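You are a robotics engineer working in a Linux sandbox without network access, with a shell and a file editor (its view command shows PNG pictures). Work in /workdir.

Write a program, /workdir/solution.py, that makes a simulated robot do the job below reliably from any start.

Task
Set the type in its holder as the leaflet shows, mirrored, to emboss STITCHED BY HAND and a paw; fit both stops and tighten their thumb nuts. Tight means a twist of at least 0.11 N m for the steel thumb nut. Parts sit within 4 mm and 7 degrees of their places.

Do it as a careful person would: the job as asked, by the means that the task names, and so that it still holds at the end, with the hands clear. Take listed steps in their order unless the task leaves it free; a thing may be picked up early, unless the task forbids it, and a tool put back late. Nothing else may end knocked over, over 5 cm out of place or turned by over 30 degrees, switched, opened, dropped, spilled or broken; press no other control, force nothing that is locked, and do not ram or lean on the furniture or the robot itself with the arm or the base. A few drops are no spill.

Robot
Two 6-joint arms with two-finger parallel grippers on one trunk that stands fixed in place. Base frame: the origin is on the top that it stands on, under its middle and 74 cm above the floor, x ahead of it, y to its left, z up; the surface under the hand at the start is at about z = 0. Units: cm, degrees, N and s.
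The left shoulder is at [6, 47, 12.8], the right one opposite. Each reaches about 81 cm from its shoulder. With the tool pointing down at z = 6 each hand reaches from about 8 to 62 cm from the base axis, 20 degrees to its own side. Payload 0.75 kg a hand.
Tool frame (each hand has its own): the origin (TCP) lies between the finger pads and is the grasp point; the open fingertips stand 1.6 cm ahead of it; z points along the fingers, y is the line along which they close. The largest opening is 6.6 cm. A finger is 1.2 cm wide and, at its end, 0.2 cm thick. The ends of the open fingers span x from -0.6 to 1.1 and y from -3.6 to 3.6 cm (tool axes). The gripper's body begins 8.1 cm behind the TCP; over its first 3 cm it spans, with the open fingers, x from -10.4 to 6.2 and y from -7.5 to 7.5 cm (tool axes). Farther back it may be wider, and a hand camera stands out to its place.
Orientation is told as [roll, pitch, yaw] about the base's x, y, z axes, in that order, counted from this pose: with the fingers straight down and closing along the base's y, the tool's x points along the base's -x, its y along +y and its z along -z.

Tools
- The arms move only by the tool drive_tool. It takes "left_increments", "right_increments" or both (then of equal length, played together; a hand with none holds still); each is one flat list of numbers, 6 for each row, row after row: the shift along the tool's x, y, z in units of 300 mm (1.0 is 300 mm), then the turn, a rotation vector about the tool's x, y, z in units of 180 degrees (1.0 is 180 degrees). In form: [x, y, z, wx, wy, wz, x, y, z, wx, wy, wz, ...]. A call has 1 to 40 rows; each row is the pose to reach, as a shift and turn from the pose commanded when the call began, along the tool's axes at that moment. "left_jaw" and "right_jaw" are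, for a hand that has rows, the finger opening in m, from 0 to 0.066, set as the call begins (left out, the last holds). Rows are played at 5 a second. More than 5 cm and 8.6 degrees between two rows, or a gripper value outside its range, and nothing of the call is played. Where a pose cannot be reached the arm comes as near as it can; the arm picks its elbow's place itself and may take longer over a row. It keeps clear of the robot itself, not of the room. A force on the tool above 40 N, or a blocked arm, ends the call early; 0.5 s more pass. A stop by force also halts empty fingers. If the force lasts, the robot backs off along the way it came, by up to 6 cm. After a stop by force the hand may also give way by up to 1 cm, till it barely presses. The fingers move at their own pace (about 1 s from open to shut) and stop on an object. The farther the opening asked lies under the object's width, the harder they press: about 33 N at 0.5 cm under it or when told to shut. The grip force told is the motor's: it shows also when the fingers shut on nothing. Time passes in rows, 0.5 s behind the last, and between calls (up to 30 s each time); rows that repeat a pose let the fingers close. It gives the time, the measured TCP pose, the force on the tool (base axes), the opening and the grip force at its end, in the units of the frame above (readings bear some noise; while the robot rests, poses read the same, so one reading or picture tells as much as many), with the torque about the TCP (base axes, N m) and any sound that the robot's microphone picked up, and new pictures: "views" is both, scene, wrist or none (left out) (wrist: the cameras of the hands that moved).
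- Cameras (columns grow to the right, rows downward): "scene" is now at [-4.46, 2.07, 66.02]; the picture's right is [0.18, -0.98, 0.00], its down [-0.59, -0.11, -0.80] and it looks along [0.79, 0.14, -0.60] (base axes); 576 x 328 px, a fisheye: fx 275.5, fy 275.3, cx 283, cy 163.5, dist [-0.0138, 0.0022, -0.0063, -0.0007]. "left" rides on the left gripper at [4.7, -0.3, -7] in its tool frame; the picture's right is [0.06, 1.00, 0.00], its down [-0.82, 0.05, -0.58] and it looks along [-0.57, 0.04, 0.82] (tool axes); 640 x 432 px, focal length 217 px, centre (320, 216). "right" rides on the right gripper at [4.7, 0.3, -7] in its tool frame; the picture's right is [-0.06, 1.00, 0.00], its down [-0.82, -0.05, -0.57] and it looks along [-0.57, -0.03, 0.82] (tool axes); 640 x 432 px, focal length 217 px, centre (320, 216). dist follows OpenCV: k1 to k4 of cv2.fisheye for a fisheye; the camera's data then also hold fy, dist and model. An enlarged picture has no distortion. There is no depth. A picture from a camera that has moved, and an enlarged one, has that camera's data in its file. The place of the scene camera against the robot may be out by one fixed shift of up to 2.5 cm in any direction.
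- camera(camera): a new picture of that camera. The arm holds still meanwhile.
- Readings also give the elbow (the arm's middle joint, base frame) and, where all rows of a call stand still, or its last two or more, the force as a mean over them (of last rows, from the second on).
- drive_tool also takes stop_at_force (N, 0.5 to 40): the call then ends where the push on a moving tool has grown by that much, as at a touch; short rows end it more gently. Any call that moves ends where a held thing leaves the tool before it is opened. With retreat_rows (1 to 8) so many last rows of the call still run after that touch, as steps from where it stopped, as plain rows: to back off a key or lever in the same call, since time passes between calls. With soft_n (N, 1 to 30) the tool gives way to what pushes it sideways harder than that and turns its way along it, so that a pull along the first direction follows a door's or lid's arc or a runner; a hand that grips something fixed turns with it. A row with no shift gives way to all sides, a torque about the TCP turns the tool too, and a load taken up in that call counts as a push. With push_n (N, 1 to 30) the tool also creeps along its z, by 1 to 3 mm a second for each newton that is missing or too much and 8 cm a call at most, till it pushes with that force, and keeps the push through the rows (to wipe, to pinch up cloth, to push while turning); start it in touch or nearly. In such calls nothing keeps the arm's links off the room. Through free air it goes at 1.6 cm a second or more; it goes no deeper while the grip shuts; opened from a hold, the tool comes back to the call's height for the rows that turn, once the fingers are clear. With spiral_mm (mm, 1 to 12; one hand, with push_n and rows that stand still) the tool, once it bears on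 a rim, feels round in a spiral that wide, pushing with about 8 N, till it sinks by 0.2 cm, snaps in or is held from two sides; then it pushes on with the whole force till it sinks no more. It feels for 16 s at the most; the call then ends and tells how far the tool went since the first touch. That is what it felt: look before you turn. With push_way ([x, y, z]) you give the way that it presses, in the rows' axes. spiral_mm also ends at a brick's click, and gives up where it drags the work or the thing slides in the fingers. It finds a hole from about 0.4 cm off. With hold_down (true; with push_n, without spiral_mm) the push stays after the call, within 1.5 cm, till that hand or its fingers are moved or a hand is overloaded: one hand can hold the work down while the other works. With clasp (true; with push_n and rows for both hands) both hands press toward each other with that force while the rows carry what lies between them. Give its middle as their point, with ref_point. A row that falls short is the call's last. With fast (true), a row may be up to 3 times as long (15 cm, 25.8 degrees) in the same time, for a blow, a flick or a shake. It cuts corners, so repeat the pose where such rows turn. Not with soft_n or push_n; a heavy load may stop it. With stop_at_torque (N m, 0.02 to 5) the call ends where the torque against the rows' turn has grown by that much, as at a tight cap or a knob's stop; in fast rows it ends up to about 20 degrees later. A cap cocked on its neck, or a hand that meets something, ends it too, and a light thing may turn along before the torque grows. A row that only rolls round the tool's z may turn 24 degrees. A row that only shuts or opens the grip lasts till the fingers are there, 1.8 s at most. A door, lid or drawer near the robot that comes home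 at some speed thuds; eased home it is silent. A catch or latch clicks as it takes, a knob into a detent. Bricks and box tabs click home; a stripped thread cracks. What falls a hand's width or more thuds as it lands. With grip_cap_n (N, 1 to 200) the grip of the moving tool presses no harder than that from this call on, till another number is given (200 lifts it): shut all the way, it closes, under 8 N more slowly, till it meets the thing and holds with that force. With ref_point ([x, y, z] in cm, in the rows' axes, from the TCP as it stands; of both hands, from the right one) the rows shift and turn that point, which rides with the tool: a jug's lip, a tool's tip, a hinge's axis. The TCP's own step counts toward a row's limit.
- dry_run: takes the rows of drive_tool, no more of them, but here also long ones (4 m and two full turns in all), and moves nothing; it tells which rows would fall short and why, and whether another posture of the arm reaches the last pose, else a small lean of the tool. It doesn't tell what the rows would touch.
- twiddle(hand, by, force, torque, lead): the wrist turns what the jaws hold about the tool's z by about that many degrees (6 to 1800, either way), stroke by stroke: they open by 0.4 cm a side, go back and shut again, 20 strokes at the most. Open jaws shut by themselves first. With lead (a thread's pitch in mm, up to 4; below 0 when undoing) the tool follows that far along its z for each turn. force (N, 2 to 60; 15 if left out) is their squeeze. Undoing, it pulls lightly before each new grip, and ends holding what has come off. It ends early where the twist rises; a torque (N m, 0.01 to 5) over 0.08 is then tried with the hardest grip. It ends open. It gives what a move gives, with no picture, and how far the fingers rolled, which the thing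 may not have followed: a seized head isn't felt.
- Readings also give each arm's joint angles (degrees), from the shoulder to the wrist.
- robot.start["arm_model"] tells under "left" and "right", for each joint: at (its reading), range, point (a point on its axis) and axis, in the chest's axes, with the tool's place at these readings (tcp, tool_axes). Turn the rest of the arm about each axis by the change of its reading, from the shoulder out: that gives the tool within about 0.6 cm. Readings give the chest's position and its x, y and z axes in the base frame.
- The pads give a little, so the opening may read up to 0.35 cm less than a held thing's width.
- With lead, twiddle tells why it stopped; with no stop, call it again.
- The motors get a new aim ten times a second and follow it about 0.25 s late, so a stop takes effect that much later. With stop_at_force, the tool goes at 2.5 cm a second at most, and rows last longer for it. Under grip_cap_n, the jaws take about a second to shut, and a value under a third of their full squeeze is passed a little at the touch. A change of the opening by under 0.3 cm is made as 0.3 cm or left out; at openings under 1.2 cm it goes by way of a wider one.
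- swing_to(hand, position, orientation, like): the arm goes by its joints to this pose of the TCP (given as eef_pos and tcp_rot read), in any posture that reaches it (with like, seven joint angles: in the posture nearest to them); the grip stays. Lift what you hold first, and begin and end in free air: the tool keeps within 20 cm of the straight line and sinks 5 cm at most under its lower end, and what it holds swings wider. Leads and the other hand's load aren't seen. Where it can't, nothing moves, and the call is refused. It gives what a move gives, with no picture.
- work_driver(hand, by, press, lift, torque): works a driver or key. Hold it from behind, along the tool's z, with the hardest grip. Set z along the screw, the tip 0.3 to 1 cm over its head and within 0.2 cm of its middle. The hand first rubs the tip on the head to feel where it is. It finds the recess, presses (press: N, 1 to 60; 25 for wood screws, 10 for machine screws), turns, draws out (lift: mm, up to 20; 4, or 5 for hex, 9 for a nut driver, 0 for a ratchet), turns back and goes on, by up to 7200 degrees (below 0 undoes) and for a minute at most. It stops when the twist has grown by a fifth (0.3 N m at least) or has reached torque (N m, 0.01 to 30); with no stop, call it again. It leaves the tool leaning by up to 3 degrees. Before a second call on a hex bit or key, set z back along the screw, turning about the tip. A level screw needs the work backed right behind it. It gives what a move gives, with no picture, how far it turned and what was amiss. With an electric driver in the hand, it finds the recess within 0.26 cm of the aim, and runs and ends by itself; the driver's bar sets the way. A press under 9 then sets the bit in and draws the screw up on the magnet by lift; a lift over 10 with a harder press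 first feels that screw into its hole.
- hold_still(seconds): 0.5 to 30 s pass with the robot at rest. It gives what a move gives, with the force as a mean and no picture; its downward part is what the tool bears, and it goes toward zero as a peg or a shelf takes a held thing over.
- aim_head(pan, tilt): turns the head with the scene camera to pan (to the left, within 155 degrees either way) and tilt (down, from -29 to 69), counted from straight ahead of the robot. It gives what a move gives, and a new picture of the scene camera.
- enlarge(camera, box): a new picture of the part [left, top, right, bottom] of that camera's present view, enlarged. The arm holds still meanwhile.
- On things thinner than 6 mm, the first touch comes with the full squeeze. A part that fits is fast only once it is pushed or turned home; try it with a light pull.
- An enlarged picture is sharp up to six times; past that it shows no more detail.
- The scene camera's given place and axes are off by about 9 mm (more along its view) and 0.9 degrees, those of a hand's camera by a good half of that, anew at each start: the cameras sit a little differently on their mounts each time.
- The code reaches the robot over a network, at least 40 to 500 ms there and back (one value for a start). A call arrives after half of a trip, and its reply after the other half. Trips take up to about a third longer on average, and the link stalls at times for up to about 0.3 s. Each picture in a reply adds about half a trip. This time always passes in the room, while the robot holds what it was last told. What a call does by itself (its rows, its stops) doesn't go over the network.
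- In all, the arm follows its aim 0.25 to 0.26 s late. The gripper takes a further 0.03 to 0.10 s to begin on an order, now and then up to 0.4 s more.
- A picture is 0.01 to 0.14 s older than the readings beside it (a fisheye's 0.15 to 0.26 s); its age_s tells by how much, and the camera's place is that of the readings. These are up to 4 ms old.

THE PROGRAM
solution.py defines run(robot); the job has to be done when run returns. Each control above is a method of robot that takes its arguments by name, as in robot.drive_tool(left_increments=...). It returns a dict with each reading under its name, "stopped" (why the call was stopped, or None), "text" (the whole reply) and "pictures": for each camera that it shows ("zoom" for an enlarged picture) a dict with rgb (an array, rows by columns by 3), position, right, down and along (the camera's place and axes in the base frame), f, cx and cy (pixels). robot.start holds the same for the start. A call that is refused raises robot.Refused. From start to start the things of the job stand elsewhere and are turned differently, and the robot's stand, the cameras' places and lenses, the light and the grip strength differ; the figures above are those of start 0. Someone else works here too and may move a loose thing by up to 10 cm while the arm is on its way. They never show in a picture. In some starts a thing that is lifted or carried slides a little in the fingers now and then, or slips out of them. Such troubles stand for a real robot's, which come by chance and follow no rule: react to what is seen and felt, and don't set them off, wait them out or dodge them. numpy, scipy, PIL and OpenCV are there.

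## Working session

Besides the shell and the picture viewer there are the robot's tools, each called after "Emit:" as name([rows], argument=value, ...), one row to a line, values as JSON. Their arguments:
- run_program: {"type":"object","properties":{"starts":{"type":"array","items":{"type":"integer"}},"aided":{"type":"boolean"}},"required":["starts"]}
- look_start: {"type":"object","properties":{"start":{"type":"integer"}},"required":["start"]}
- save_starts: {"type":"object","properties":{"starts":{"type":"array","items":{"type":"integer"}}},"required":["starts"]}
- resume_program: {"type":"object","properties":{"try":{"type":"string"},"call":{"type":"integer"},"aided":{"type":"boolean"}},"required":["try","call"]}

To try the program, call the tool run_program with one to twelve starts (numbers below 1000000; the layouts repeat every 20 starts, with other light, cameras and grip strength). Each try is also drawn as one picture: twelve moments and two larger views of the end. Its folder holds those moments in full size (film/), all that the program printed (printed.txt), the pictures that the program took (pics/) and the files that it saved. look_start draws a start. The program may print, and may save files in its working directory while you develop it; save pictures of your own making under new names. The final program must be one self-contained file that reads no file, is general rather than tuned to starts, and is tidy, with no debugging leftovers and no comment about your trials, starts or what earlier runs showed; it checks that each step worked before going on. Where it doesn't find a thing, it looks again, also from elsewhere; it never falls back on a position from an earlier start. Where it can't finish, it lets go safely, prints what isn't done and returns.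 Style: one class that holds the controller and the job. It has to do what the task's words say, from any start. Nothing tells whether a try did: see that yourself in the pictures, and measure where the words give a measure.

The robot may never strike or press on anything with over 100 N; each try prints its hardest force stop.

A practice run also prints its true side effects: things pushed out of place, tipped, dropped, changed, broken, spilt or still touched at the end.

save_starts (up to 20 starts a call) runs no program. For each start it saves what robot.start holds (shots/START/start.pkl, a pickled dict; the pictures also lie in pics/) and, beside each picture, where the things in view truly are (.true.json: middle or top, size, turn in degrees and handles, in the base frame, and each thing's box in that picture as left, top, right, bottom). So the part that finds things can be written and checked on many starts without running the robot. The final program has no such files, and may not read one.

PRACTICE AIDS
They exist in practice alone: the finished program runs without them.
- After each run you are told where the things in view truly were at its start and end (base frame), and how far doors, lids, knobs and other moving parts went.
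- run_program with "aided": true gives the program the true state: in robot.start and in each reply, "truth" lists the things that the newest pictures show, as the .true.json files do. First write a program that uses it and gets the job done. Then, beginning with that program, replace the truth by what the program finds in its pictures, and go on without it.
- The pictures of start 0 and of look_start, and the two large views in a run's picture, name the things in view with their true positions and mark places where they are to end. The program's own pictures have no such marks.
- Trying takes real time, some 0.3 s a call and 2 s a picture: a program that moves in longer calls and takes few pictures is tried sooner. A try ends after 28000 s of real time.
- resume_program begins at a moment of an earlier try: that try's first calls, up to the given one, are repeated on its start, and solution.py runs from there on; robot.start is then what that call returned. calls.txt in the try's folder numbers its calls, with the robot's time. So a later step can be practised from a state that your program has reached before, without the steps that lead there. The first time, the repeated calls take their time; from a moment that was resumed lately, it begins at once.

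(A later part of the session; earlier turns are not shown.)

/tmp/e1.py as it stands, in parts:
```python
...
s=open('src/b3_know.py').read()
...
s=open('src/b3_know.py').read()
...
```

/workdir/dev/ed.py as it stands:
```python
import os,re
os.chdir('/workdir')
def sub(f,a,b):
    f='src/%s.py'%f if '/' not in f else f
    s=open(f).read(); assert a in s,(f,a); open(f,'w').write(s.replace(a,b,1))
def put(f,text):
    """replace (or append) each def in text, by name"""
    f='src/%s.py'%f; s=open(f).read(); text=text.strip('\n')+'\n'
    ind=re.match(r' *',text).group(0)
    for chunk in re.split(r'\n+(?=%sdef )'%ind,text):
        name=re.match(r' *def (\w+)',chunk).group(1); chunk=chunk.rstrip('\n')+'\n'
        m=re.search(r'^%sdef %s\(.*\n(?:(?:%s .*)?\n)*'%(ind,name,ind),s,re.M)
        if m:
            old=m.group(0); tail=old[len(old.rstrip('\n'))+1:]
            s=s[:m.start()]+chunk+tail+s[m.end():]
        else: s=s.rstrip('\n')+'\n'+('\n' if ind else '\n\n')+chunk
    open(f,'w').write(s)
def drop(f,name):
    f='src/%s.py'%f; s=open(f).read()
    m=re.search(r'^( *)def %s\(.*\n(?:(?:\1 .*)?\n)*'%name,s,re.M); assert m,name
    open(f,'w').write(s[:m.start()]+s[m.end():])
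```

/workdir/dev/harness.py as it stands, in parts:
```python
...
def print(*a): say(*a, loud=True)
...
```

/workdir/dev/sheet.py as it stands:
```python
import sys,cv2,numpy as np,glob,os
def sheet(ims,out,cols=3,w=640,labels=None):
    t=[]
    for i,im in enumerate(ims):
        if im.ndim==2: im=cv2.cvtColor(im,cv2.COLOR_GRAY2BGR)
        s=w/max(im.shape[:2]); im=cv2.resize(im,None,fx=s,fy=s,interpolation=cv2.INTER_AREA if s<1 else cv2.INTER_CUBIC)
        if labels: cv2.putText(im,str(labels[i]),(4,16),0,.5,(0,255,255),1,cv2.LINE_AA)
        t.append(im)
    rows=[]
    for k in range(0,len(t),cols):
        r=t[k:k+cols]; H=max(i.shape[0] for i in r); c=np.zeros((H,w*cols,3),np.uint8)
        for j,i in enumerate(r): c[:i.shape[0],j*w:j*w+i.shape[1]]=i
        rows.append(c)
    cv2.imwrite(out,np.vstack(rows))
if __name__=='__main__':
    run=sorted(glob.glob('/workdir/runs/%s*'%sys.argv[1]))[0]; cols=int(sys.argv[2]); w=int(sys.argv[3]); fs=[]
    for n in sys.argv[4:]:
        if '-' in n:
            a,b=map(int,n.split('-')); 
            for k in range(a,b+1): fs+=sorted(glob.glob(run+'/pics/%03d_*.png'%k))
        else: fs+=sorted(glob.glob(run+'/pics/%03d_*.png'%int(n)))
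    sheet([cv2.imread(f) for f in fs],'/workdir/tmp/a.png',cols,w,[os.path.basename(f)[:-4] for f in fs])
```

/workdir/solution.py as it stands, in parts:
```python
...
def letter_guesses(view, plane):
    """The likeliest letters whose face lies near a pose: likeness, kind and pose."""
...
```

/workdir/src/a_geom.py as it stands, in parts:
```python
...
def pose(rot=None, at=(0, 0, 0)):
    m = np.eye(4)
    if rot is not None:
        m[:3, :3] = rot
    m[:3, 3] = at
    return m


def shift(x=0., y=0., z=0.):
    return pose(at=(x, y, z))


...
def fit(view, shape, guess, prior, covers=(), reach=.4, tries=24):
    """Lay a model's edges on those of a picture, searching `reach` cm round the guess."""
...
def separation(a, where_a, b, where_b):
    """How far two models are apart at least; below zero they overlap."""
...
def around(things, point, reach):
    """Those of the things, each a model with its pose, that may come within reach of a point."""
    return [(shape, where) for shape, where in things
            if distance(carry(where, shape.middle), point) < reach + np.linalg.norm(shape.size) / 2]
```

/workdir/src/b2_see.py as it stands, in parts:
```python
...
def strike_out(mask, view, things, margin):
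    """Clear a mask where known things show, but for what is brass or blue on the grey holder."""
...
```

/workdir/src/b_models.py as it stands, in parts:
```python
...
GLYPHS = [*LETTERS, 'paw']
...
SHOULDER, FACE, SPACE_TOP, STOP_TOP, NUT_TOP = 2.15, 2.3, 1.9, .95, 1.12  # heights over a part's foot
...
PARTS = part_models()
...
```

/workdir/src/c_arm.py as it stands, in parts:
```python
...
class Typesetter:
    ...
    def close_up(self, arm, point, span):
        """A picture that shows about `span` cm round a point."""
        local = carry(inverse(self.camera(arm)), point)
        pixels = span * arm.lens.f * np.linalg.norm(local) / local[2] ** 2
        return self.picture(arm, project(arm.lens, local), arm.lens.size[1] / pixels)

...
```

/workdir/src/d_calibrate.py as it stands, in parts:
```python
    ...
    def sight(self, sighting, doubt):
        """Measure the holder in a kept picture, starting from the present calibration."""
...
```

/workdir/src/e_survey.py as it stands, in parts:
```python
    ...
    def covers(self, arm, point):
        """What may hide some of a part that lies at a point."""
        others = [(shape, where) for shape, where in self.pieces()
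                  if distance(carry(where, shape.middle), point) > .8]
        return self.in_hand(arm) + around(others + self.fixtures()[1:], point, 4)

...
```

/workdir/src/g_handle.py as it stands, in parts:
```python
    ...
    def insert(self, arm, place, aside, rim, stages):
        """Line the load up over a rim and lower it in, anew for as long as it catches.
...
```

View /workdir/tmp/b.png

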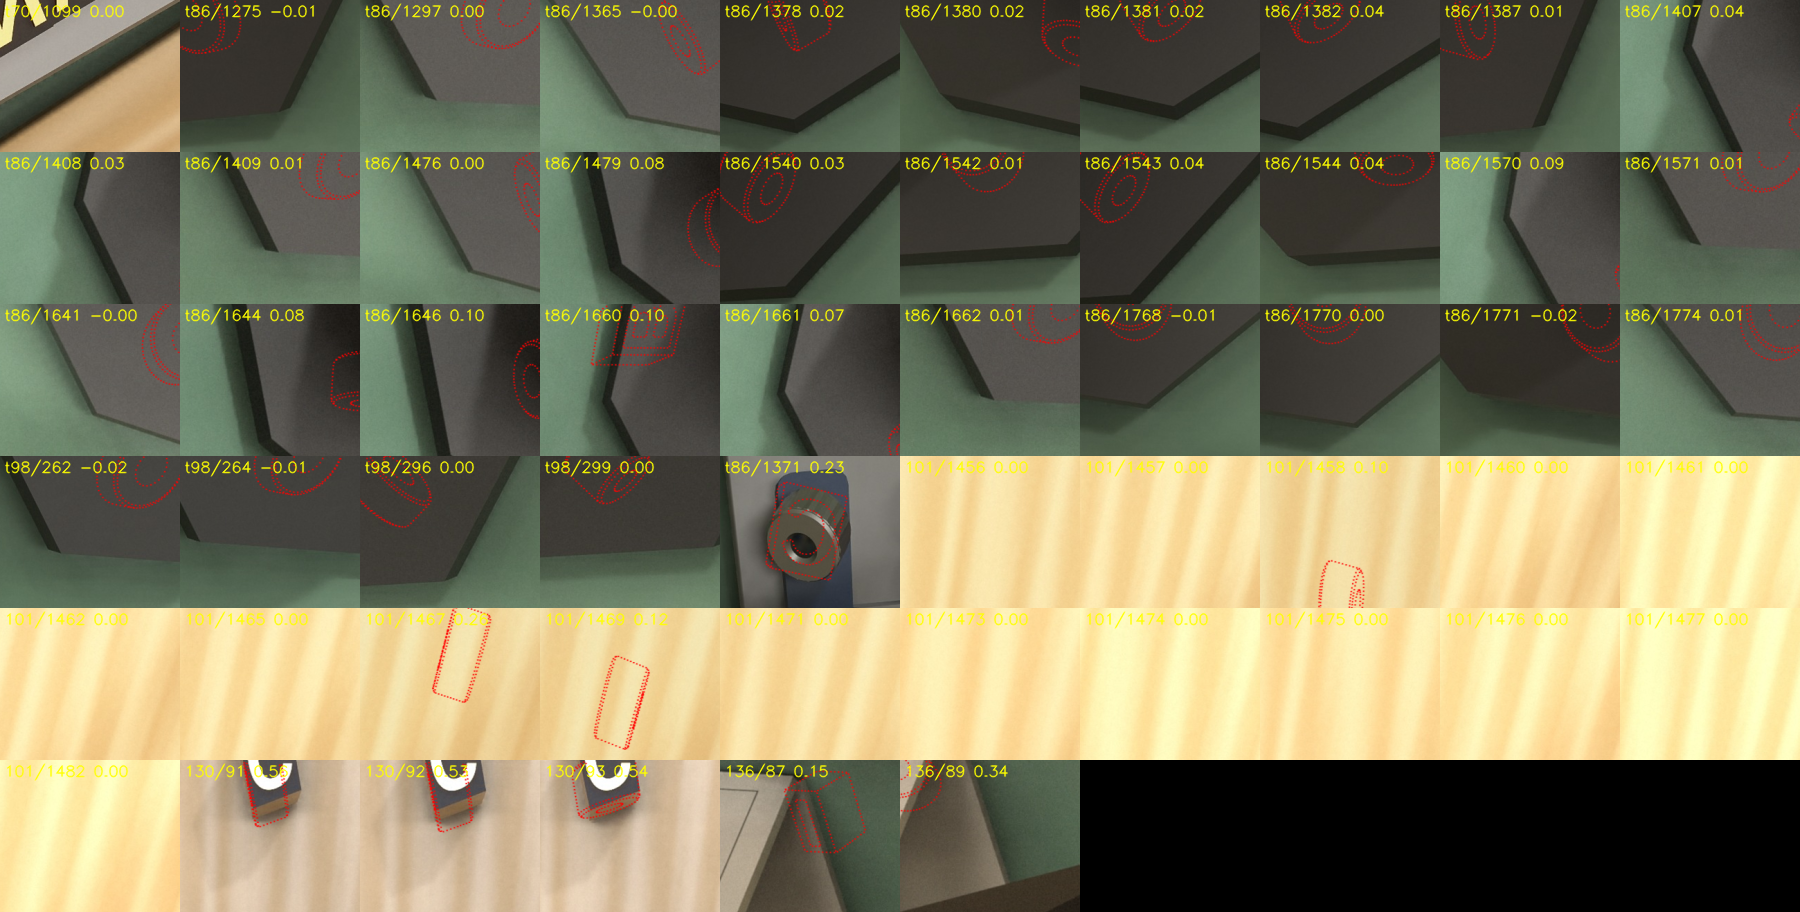

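```bash
cd /workdir && python - <<'E'
import sys; sys.path.insert(0,'/workdir/dev')
from ed import sub
sub('b3_know',"""    strike_out(mask, view, covers, size / 4)
    return kinds, blob(mask, pixel, size), trust
""","""    strike_out(mask, view, covers, size / 4)
    if kinds == ['nut']:  # some of its facets mirror the lamps or the bench
        mask = cv2.morphologyEx(cv2.medianBlur(mask, 3), cv2.MORPH_CLOSE, disc(1.2 * size))
    return kinds, blob(mask, pixel, size), trust
""")
sub('b3_know','''def blob(mask, pixel, size):
    """The patch of a mask that lies nearest to a pixel, rid of lines thinner than `size`."""
    disc = cv2.getStructuringElement(cv2.MORPH_ELLIPSE, (int(size) | 1,) * 2)
    mask = cv2.morphologyEx(mask.astype(np.uint8), cv2.MORPH_OPEN, disc)
''','''def disc(size):
    return cv2.getStructuringElement(cv2.MORPH_ELLIPSE, (int(size) | 1,) * 2)


def blob(mask, pixel, size):
    """The patch of a mask that lies nearest to a pixel, rid of lines thinner than `size`."""
    mask = cv2.morphologyEx(mask.astype(np.uint8), cv2.MORPH_OPEN, disc(size))
''')
sub('b3_know','''def spun(kind, axis, angle):''','''def shows_letter(view, kind, where):
    """Whether the letter of a piece of type is to be read where it would be in this pose."""
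    return any(other == kind and likeness > .8
               for likeness, other, _ in letter_guesses(view, where @ shift(z=FACE)))


def spun(kind, axis, angle):''')
sub('g_handle','''        found = fit(self.close_up(arm, point, shape.size.max() + 5), shape, self.holder @ guess, prior,
                    self.covers(arm, point), .5, 60)
        if found.cover < .43:
            return None
''','''        view = self.close_up(arm, point, shape.size.max() + 5)
        found = fit(view, shape, self.holder @ guess, prior, self.covers(arm, point), .5, 60)
        if found.cover < .43 or place.kind in GLYPHS and not shows_letter(view, place.kind, found.pose):
            return None
''')
sub('e_survey','''    def pieces(self, but=None):
        """The model and the pose of each part, loose or in its place."""
        return ([(PARTS[part.kind], part.pose) for part in self.parts if part is not but]
                + [(PARTS[place.kind], self.holder @ place.found) for place in self.places
                   if place.found is not None and place is not but])
''','''    def placed(self):
        """The model and the pose of each part that is in its place."""
        return [(PARTS[place.kind], self.holder @ place.found) for place in self.places
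                if place.found is not None]

    def pieces(self, but=None):
        """The model and the pose of each part, loose or in its place."""
        return [(PARTS[part.kind], part.pose) for part in self.parts if part is not but] + self.placed()
''')
sub('e_survey','''        """Recognise what lies at a point, if the camera has the whole of it in sight."""''','''        """Recognise what lies loose at a point, if the camera has the whole of it in sight."""''')
sub('e_survey','''        if part is None or part.score < .6:
            return None
''','''        if part is None or part.score < .6 or any(separation(PARTS[part.kind], part.pose, *other) < -.5
                                                  for other in around(self.placed(), point, 3)):
            return None
''')
E
grep -n "pieces(" src/*.py; grep -n "clearance(" src/*.py | grep -v "def " ; grep -n proofread src/*.py; grep -n swing runs/026_start1001/calls.txt runs/026_start1003/calls.txt runs/026_start1010/calls.txt; python dev/sheet.py 026_start1001 6 310 355-392
```

```text
src/e_survey.py:9:    def pieces(self, but=None):
src/e_survey.py:14:        return [(shape, where) for shape, where in self.pieces() if shape is PARTS['nut']]
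src/e_survey.py:32:        others = [(shape, where) for shape, where in self.pieces()
src/e_survey.py:75:        strike_out(mask, view, [(shape, where) for shape, where in self.fixtures()[1:] + self.pieces()
src/f_plan.py:7:        near = around(self.fixtures() + self.pieces(but), hand[:, 3], 20)
src/g_handle.py:108:        covers = self.in_hand(arm)[:1] + around(self.pieces() + [(HOLDER, self.holder)], guess[:, 3], 4)
src/g_handle.py:120:        covers = self.in_hand(arm) + around(self.pieces(), self.holder[:, 3], 12)
src/c_arm.py:240:            if self.posture(arm, hand, .5) is not None and self.clearance(hand, 6.6) > 1:
src/f_plan.py:23:            room = min(self.clearance(hand, width + 2 * play, part), .6 * play)
src/f_plan.py:37:                if not self.reaches(arm, goal) or self.clearance(goal, gap, part) < .1:
src/f_plan.py:72:                if self.reaches(arm, hand) and self.clearance(hand, gap, part) > .1 and useful(goal):
src/g_handle.py:88:            hands = [hand for hand in hands if self.reaches(arm, hand) and self.clearance(hand, 6.6) > 1]
src/g_handle.py:377:                    and self.clearance(self.holder @ grip, 3.4) > .1):
src/c_arm.py:28:        self.holder, self.places, self.proofread = None, layout(), False
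src/h_job.py:123:        if place.kind == 'stop' and not self.proofread:
src/h_job.py:125:            self.proofread = True
runs/026_start1001/calls.txt:1:1 1.8 s swing_to
runs/026_start1001/calls.txt:2:2 3.5 s swing_to
runs/026_start1001/calls.txt:167:167 174.2 s swing_to
runs/026_start1001/calls.txt:361:361 449.2 s swing_to
runs/026_start1001/calls.txt:831:831 945.1 s swing_to
runs/026_start1001/calls.txt:1497:1497 1604.2 s swing_to
runs/026_start1001/calls.txt:1929:1929 2057.6 s swing_to
runs/026_start1003/calls.txt:1:1 2.4 s swing_to
runs/026_start1003/calls.txt:2:2 4.1 s swing_to
runs/026_start1003/calls.txt:921:921 1156.6 s swing_to
runs/026_start1003/calls.txt:1467:1467 1792.8 s swing_to
runs/026_start1010/calls.txt:1:1 1.6 s swing_to
runs/026_start1010/calls.txt:2:2 3.3 s swing_to
runs/026_start1010/calls.txt:1068:1068 1174.0 s swing_to
runs/026_start1010/calls.txt:1483:1483 1556.3 s swing_to
```

View /workdir/tmp/a.png

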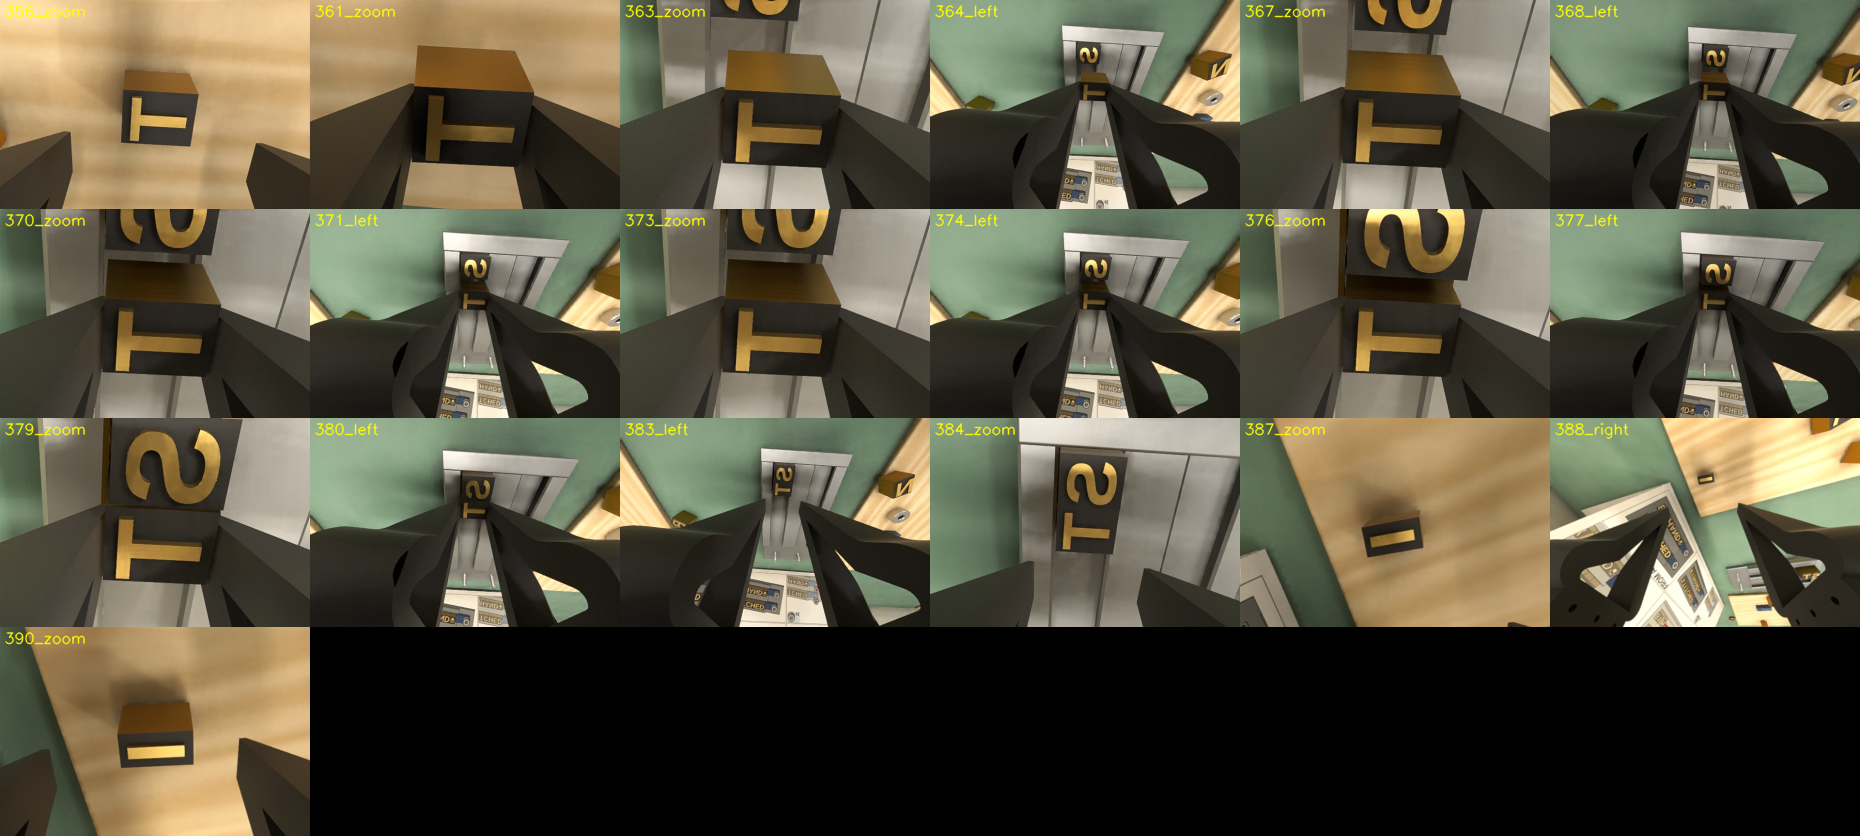

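```bash
cd /workdir && cat > dev/calls.py <<'E'
"""calls.py RUN cols w a-b ...: the pictures of these calls of an unaided run"""
import sys,glob,os,cv2
sys.path.insert(0,'/workdir/dev')
from sheet import sheet
d=glob.glob('/workdir/runs/'+sys.argv[1]+'*')[0]
calls=[l.split() for l in open(d+'/calls.txt')]
pc=[int(c[0]) for c in calls if c[3] in('camera','enlarge')]
fs=sorted([f for f in glob.glob(d+'/pics/*.png') if not os.path.basename(f).startswith('000')],key=lambda f:int(os.path.basename(f).split('_')[0]))
print(len(pc),len(fs))
sel=[(n,f) for n,f in zip(pc,fs) if any(int(s.split('-')[0])<=n<=int(s.split('-')[-1]) for s in sys.argv[4:])]
sheet([cv2.imread(f) for n,f in sel],'/workdir/tmp/a.png',int(sys.argv[2]),int(sys.argv[3]),['%d (%s)'%(n,os.path.basename(f)[:-4]) for n,f in sel])
E
python dev/calls.py 026_start1001 6 310 335-372; sed -n 345,365p runs/026_start1001/calls.txt | tr '\n' ';'; cp tmp/a.png tmp/b.png;  python dev/calls.py 026_start1010 6 310 1025-1072
```

```text
880 880
345 429.1 s enlarge;346 431.9 s drive_tool;347 436.6 s drive_tool;348 436.7 s enlarge;349 436.8 s camera;350 438.5 s drive_tool;351 438.6 s enlarge;352 439.4 s drive_tool;353 440.8 s drive_tool;354 441.7 s drive_tool;355 442.9 s drive_tool;356 442.9 s enlarge;357 447.5 s drive_tool;358 447.5 s enlarge;359 447.6 s camera;360 448.5 s drive_tool;361 449.2 s swing_to;362 453.8 s drive_tool;363 455.2 s drive_tool;364 456.2 s drive_tool;365 457.4 s drive_tool;641 641
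```

View /workdir/tmp/b.png

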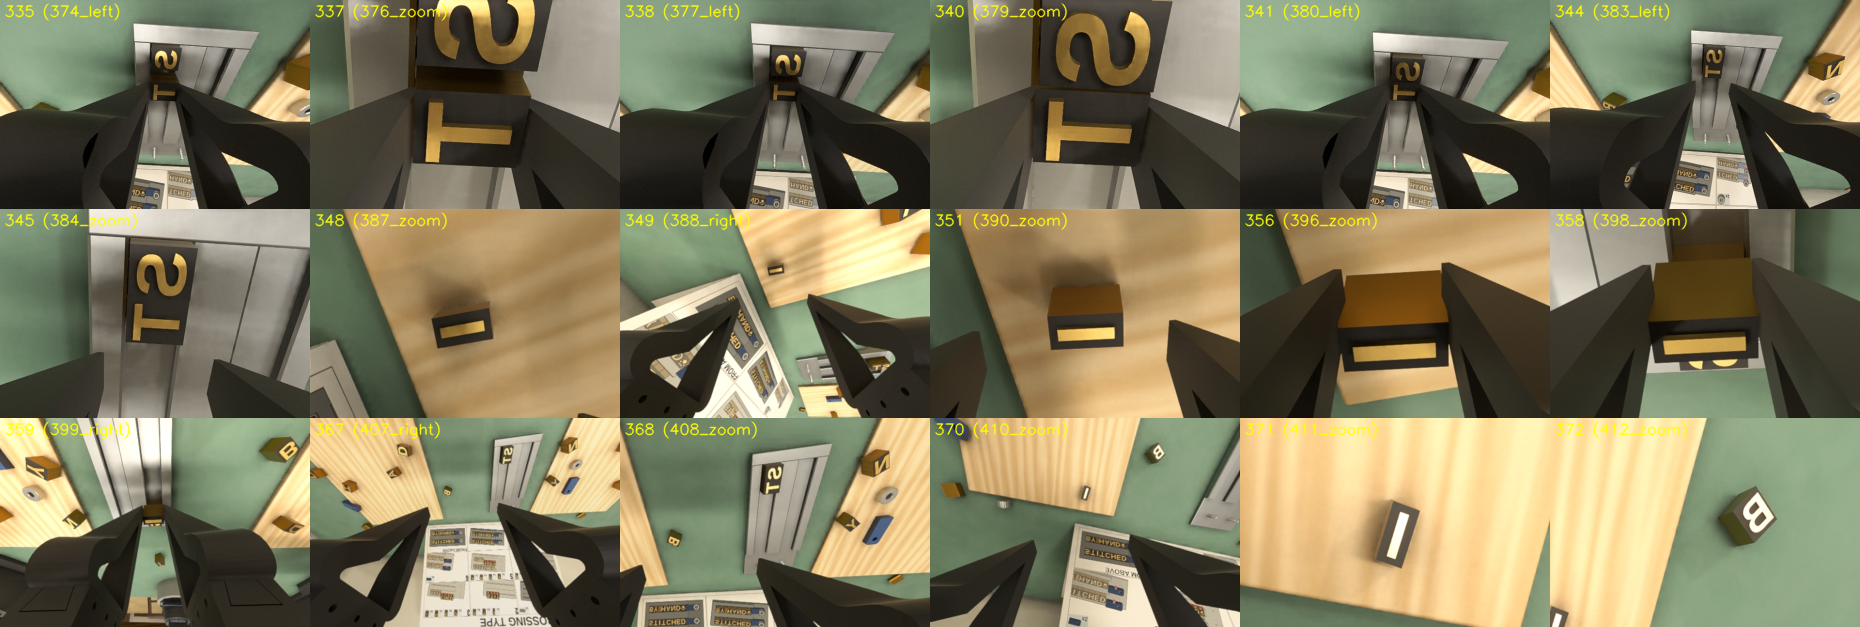

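View /workdir/tmp/a.png

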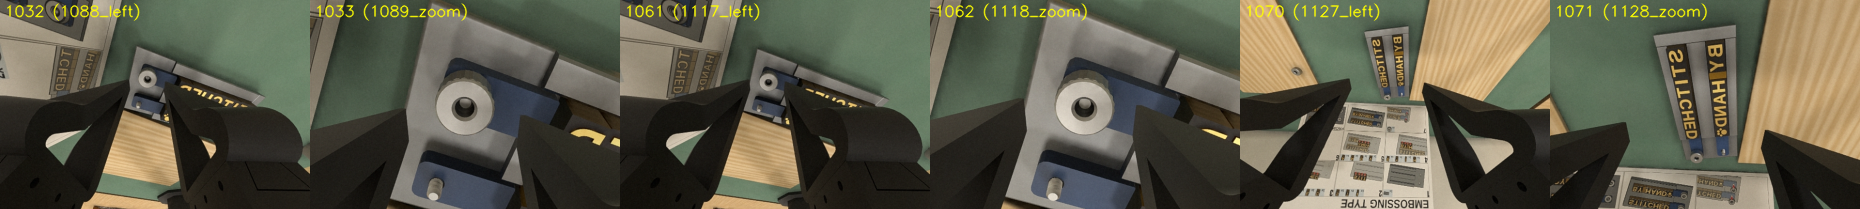

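```bash
cd /workdir && ls && ls src dev && wc -l src/* && cat src/h_job.py
```

```text
dev
pics
runs
shots
solution.py
src
src_bak4
src_bak5
src_bak6
src_bak7
src_bak8
src_bak9
start0
tmp
dev:
__pycache__
ba_finger.py
ba_holder.py
band.py
band2.py
band3.py
band4.py
blk.py
build.py
c1.py
c2.py
c3.py
calls.py
core.py
e1.py
e2.py
e3.py
ed.py
ends.py
ex.py
f1.py
f10.py
f2.py
f3.py
f4.py
f5.py
f6.py
f7.py
f8.py
f9.py
g1.py
g1r.py
g2.py
g3.py
g4.py
gly.py
gly2.py
h1.py
h2.py
h3.py
harness.py
kin.py
lay.py
mknut.py
n1.py
p1.py
pnp6.py
probe.py
s1.py
sh2.py
sheet.py
show.py
stopnut.py
stopnut2.py
t1.py
t1001.py
t128.py
t2.py
t3.py
t4.py
t_cov.py
t_draw.py
t_fitted.py
t_ins.py
t_plain.py
t_spot.py
t_stop.py
t_walk.py
tink.py
tink2.py
tlat.py
tlat2.py
tlat3.py
tnut.py
tnut2.py
tnut3.py
tnut4.py
tr.sh
vis.py

src:
_head.py
a_geom.py
b2_see.py
b3_know.py
b4_hold.py
b_models.py
c_arm.py
d_calibrate.py
e_survey.py
f_plan.py
g_handle.py
h_job.py
   15 src/_head.py
  259 src/a_geom.py
   75 src/b2_see.py
  253 src/b3_know.py
   65 src/b4_hold.py
  108 src/b_models.py
  262 src/c_arm.py
   85 src/d_calibrate.py
  106 src/e_survey.py
  110 src/f_plan.py
  388 src/g_handle.py
  161 src/h_job.py
 1887 total

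    # ------------------------------------------------------------ the job

    def prepare(self):
        """Calibrate both arms, and find the holder, the furniture and the parts."""
        self.sightings, self.parts, self.leads = [], [], []
        for arm in self.arms:
            arm.zero = np.zeros(6)
            self.swing(arm, self.posture(arm, shift(26, 38 * arm.side, 22) @ DOWN))
        for arm in self.arms:
            self.travel(arm, shift(*self.random.normal((12, 20 * arm.side), .5), 13) @ DOWN)
            self.calibrate_mount(arm)
            self.spot_holder(arm)
            self.map_furniture([self.picture(arm)])
            self.calibrate_joints(arm)
        self.map_furniture([self.picture(arm, (320, 0), 2.3) for arm in self.stations(STATIONS)])
        self.survey(STATIONS)

    def stations(self, points):
        """Take each arm in turn to these points on its side of the bench."""
        for arm in sorted(self.arms, key=lambda arm: arm is not self.busy):
            for x, y in points:
                hand = shift(x, y * arm.side, 23) @ DOWN
                if self.posture(arm, hand, .5) is not None:
                    self.travel(arm, hand, 6.6)
                    yield arm

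    def survey(self, points):
        for arm in self.stations(points):
            self.leads += self.scan(arm, self.picture(arm, (320, 0), 2.3))

    def seek(self, place):
        """Look for a missing part: near by at whatever was not made out, then over the whole bench."""
        self.leads = [point for point in self.leads
                      if all(distance(point, centre(part)) > 1.5 or part.score < .8 for part in self.parts)]
        if self.leads:
            self.inspect(self.leads.pop())
            return
        for part in self.parts:
            part.score = min(part.score, .7)
        self.survey(self.random.normal(FURTHER_STATIONS, 1))
        if not any(part.kind == place.kind for part in self.parts):
            self.leads += [centre(part) for part in self.parts if part.score < .8]
            raise RuntimeError('the %s is not in sight' % place.kind)

    def advance(self, place):
        """Do the next thing that brings the right part nearer to a place."""
        def effort(part):
            far = self.nearer_arm(centre(part)) is not self.nearer_arm(carry(self.holder, place.pose[:3, 3]))
            return lean(part.pose) / 90 + .2 * far - part.score

        if place.found is not None:
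            return self.tighten(place)
        strays = [part for part in self.parts if depth(HOLDER, self.holder, [(*centre(part)[:2], .4)]) < 0]
        strays.sort(key=lambda part: centre(part) @ self.holder[:3, 0])
        fitting = [part for part in self.parts if part.kind == place.kind]
        unread = [part for part in self.parts if part.kind in PLAIN and place.kind in WIDTHS]
        queue = strays + sorted(fitting or unread, key=effort)
        if not queue:
            return self.seek(place)
        part = self.inspect(centre(queue[0]), queue[0])
        if part is None:
            return self.look_round(centre(queue[0]))
        if not strays and part.kind != place.kind and lean(part.pose) < 45:
            return None
        plan = self.plan(part, place if len(strays) < 2 else None)
        self.fetch(part, plan)
        if plan.goal is not None:
            return self.set_aside(plan.arm, plan.goal)
        return {'stop': self.set_stop, 'nut': self.set_nut}.get(place.kind, self.set_type)(plan.arm, place)

    def review(self):
        """Look at the filled places again; return those that are not right even at a second look."""
        wrong = []
        for place in [place for place in self.places if place.found is not None]:
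            point, kept = carry(self.holder @ place.pose, PARTS[place.kind].middle), place.found
            for again in range(3):
                if again or distance(self.camera(self.busy)[:, 3], point) > 6:
                    self.visit(point, 15)
                if self.seated(self.busy, place, .4) or not place.done and place.found is not kept:
                    place.found = place.pose if place.done else place.found
                    break
            else:
                wrong.append(place)
        return wrong

    def free_hand(self):
        """Get the working arm clear, and rid of its load; return the points where a part may now lie."""
        arm = self.busy
        points = [carry(self.tool(arm), (0, 0, TIP))]
        if not self.holds(arm):
            arm.load = None
            self.set_jaw(arm, np.clip(arm.gap + 1, 3.2, 6.6))
        self.regain(arm)
        if self.holds(arm):
            points = [carry(arm.load.origin, (0, 0, TIP))]
            self.put_back(arm)
        arm.load = None
        return points

    def recover(self):
        """After a setback, look again at the holder, at what is in it and at the scene of the trouble."""
        points = self.free_hand()
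        self.spot_holder(self.busy)
        for point in points:
            self.look_round(point)
        self.mend()
        if self.places[-3].done and len(self.nuts()) < 2:
            self.search_holder()

    def mend(self):
        """Reopen the places that are not right, as far as no nut holds their row shut."""
        for place in self.review():
            nut = next(other for other in self.places[-2:] if other.pose[1, 3] == place.pose[1, 3])
            if place is nut and not nut.done:
                nut.found = None
            elif nut.found is None and place.found is not None:
                self.reopen(place)

    def work(self):
        """Take the next step of the job."""
        place = next(place for place in self.places if not place.done)
        if place.kind == 'stop' and not self.proofread:
            self.mend()
            self.proofread = True
        elif self.draws < 5 and not self.workable(level(self.holder), .9):
            self.draw_holder()
        else:
            self.advance(place)

    def finish(self):
        """Let go of everything, look over the work once more and take the hands away."""
        self.free_hand()
        for place in self.review():
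            place.done = False
        self.park(self.busy)

    def persist(self, step, times=3):
        """Try a step until it goes without a setback; tell whether it did."""
        for _ in range(times):
            try:
                step()
                return True
            except (RuntimeError, ValueError, IndexError, ArithmeticError, cv2.error,
                    self.robot.Refused) as setback:
                print('Setback:', setback)
                self.setbacks += 1
        return False

    def run(self):
        """Fill the places in their order, starting over from what is seen after each setback."""
        if self.persist(self.prepare):
            for _ in range(400):
                if all(place.done for place in self.places) or self.setbacks > 24:
                    break
                if not self.persist(self.work, 1):
                    self.persist(self.recover)
            self.persist(self.finish)
        undone = [place.kind for place in self.places
                  if not place.done or place.kind == 'nut' and place.twist < TIGHT]
        print('Not done: ' + ', '.join(undone) if undone else 'The type is set and both nuts are tight.')
```

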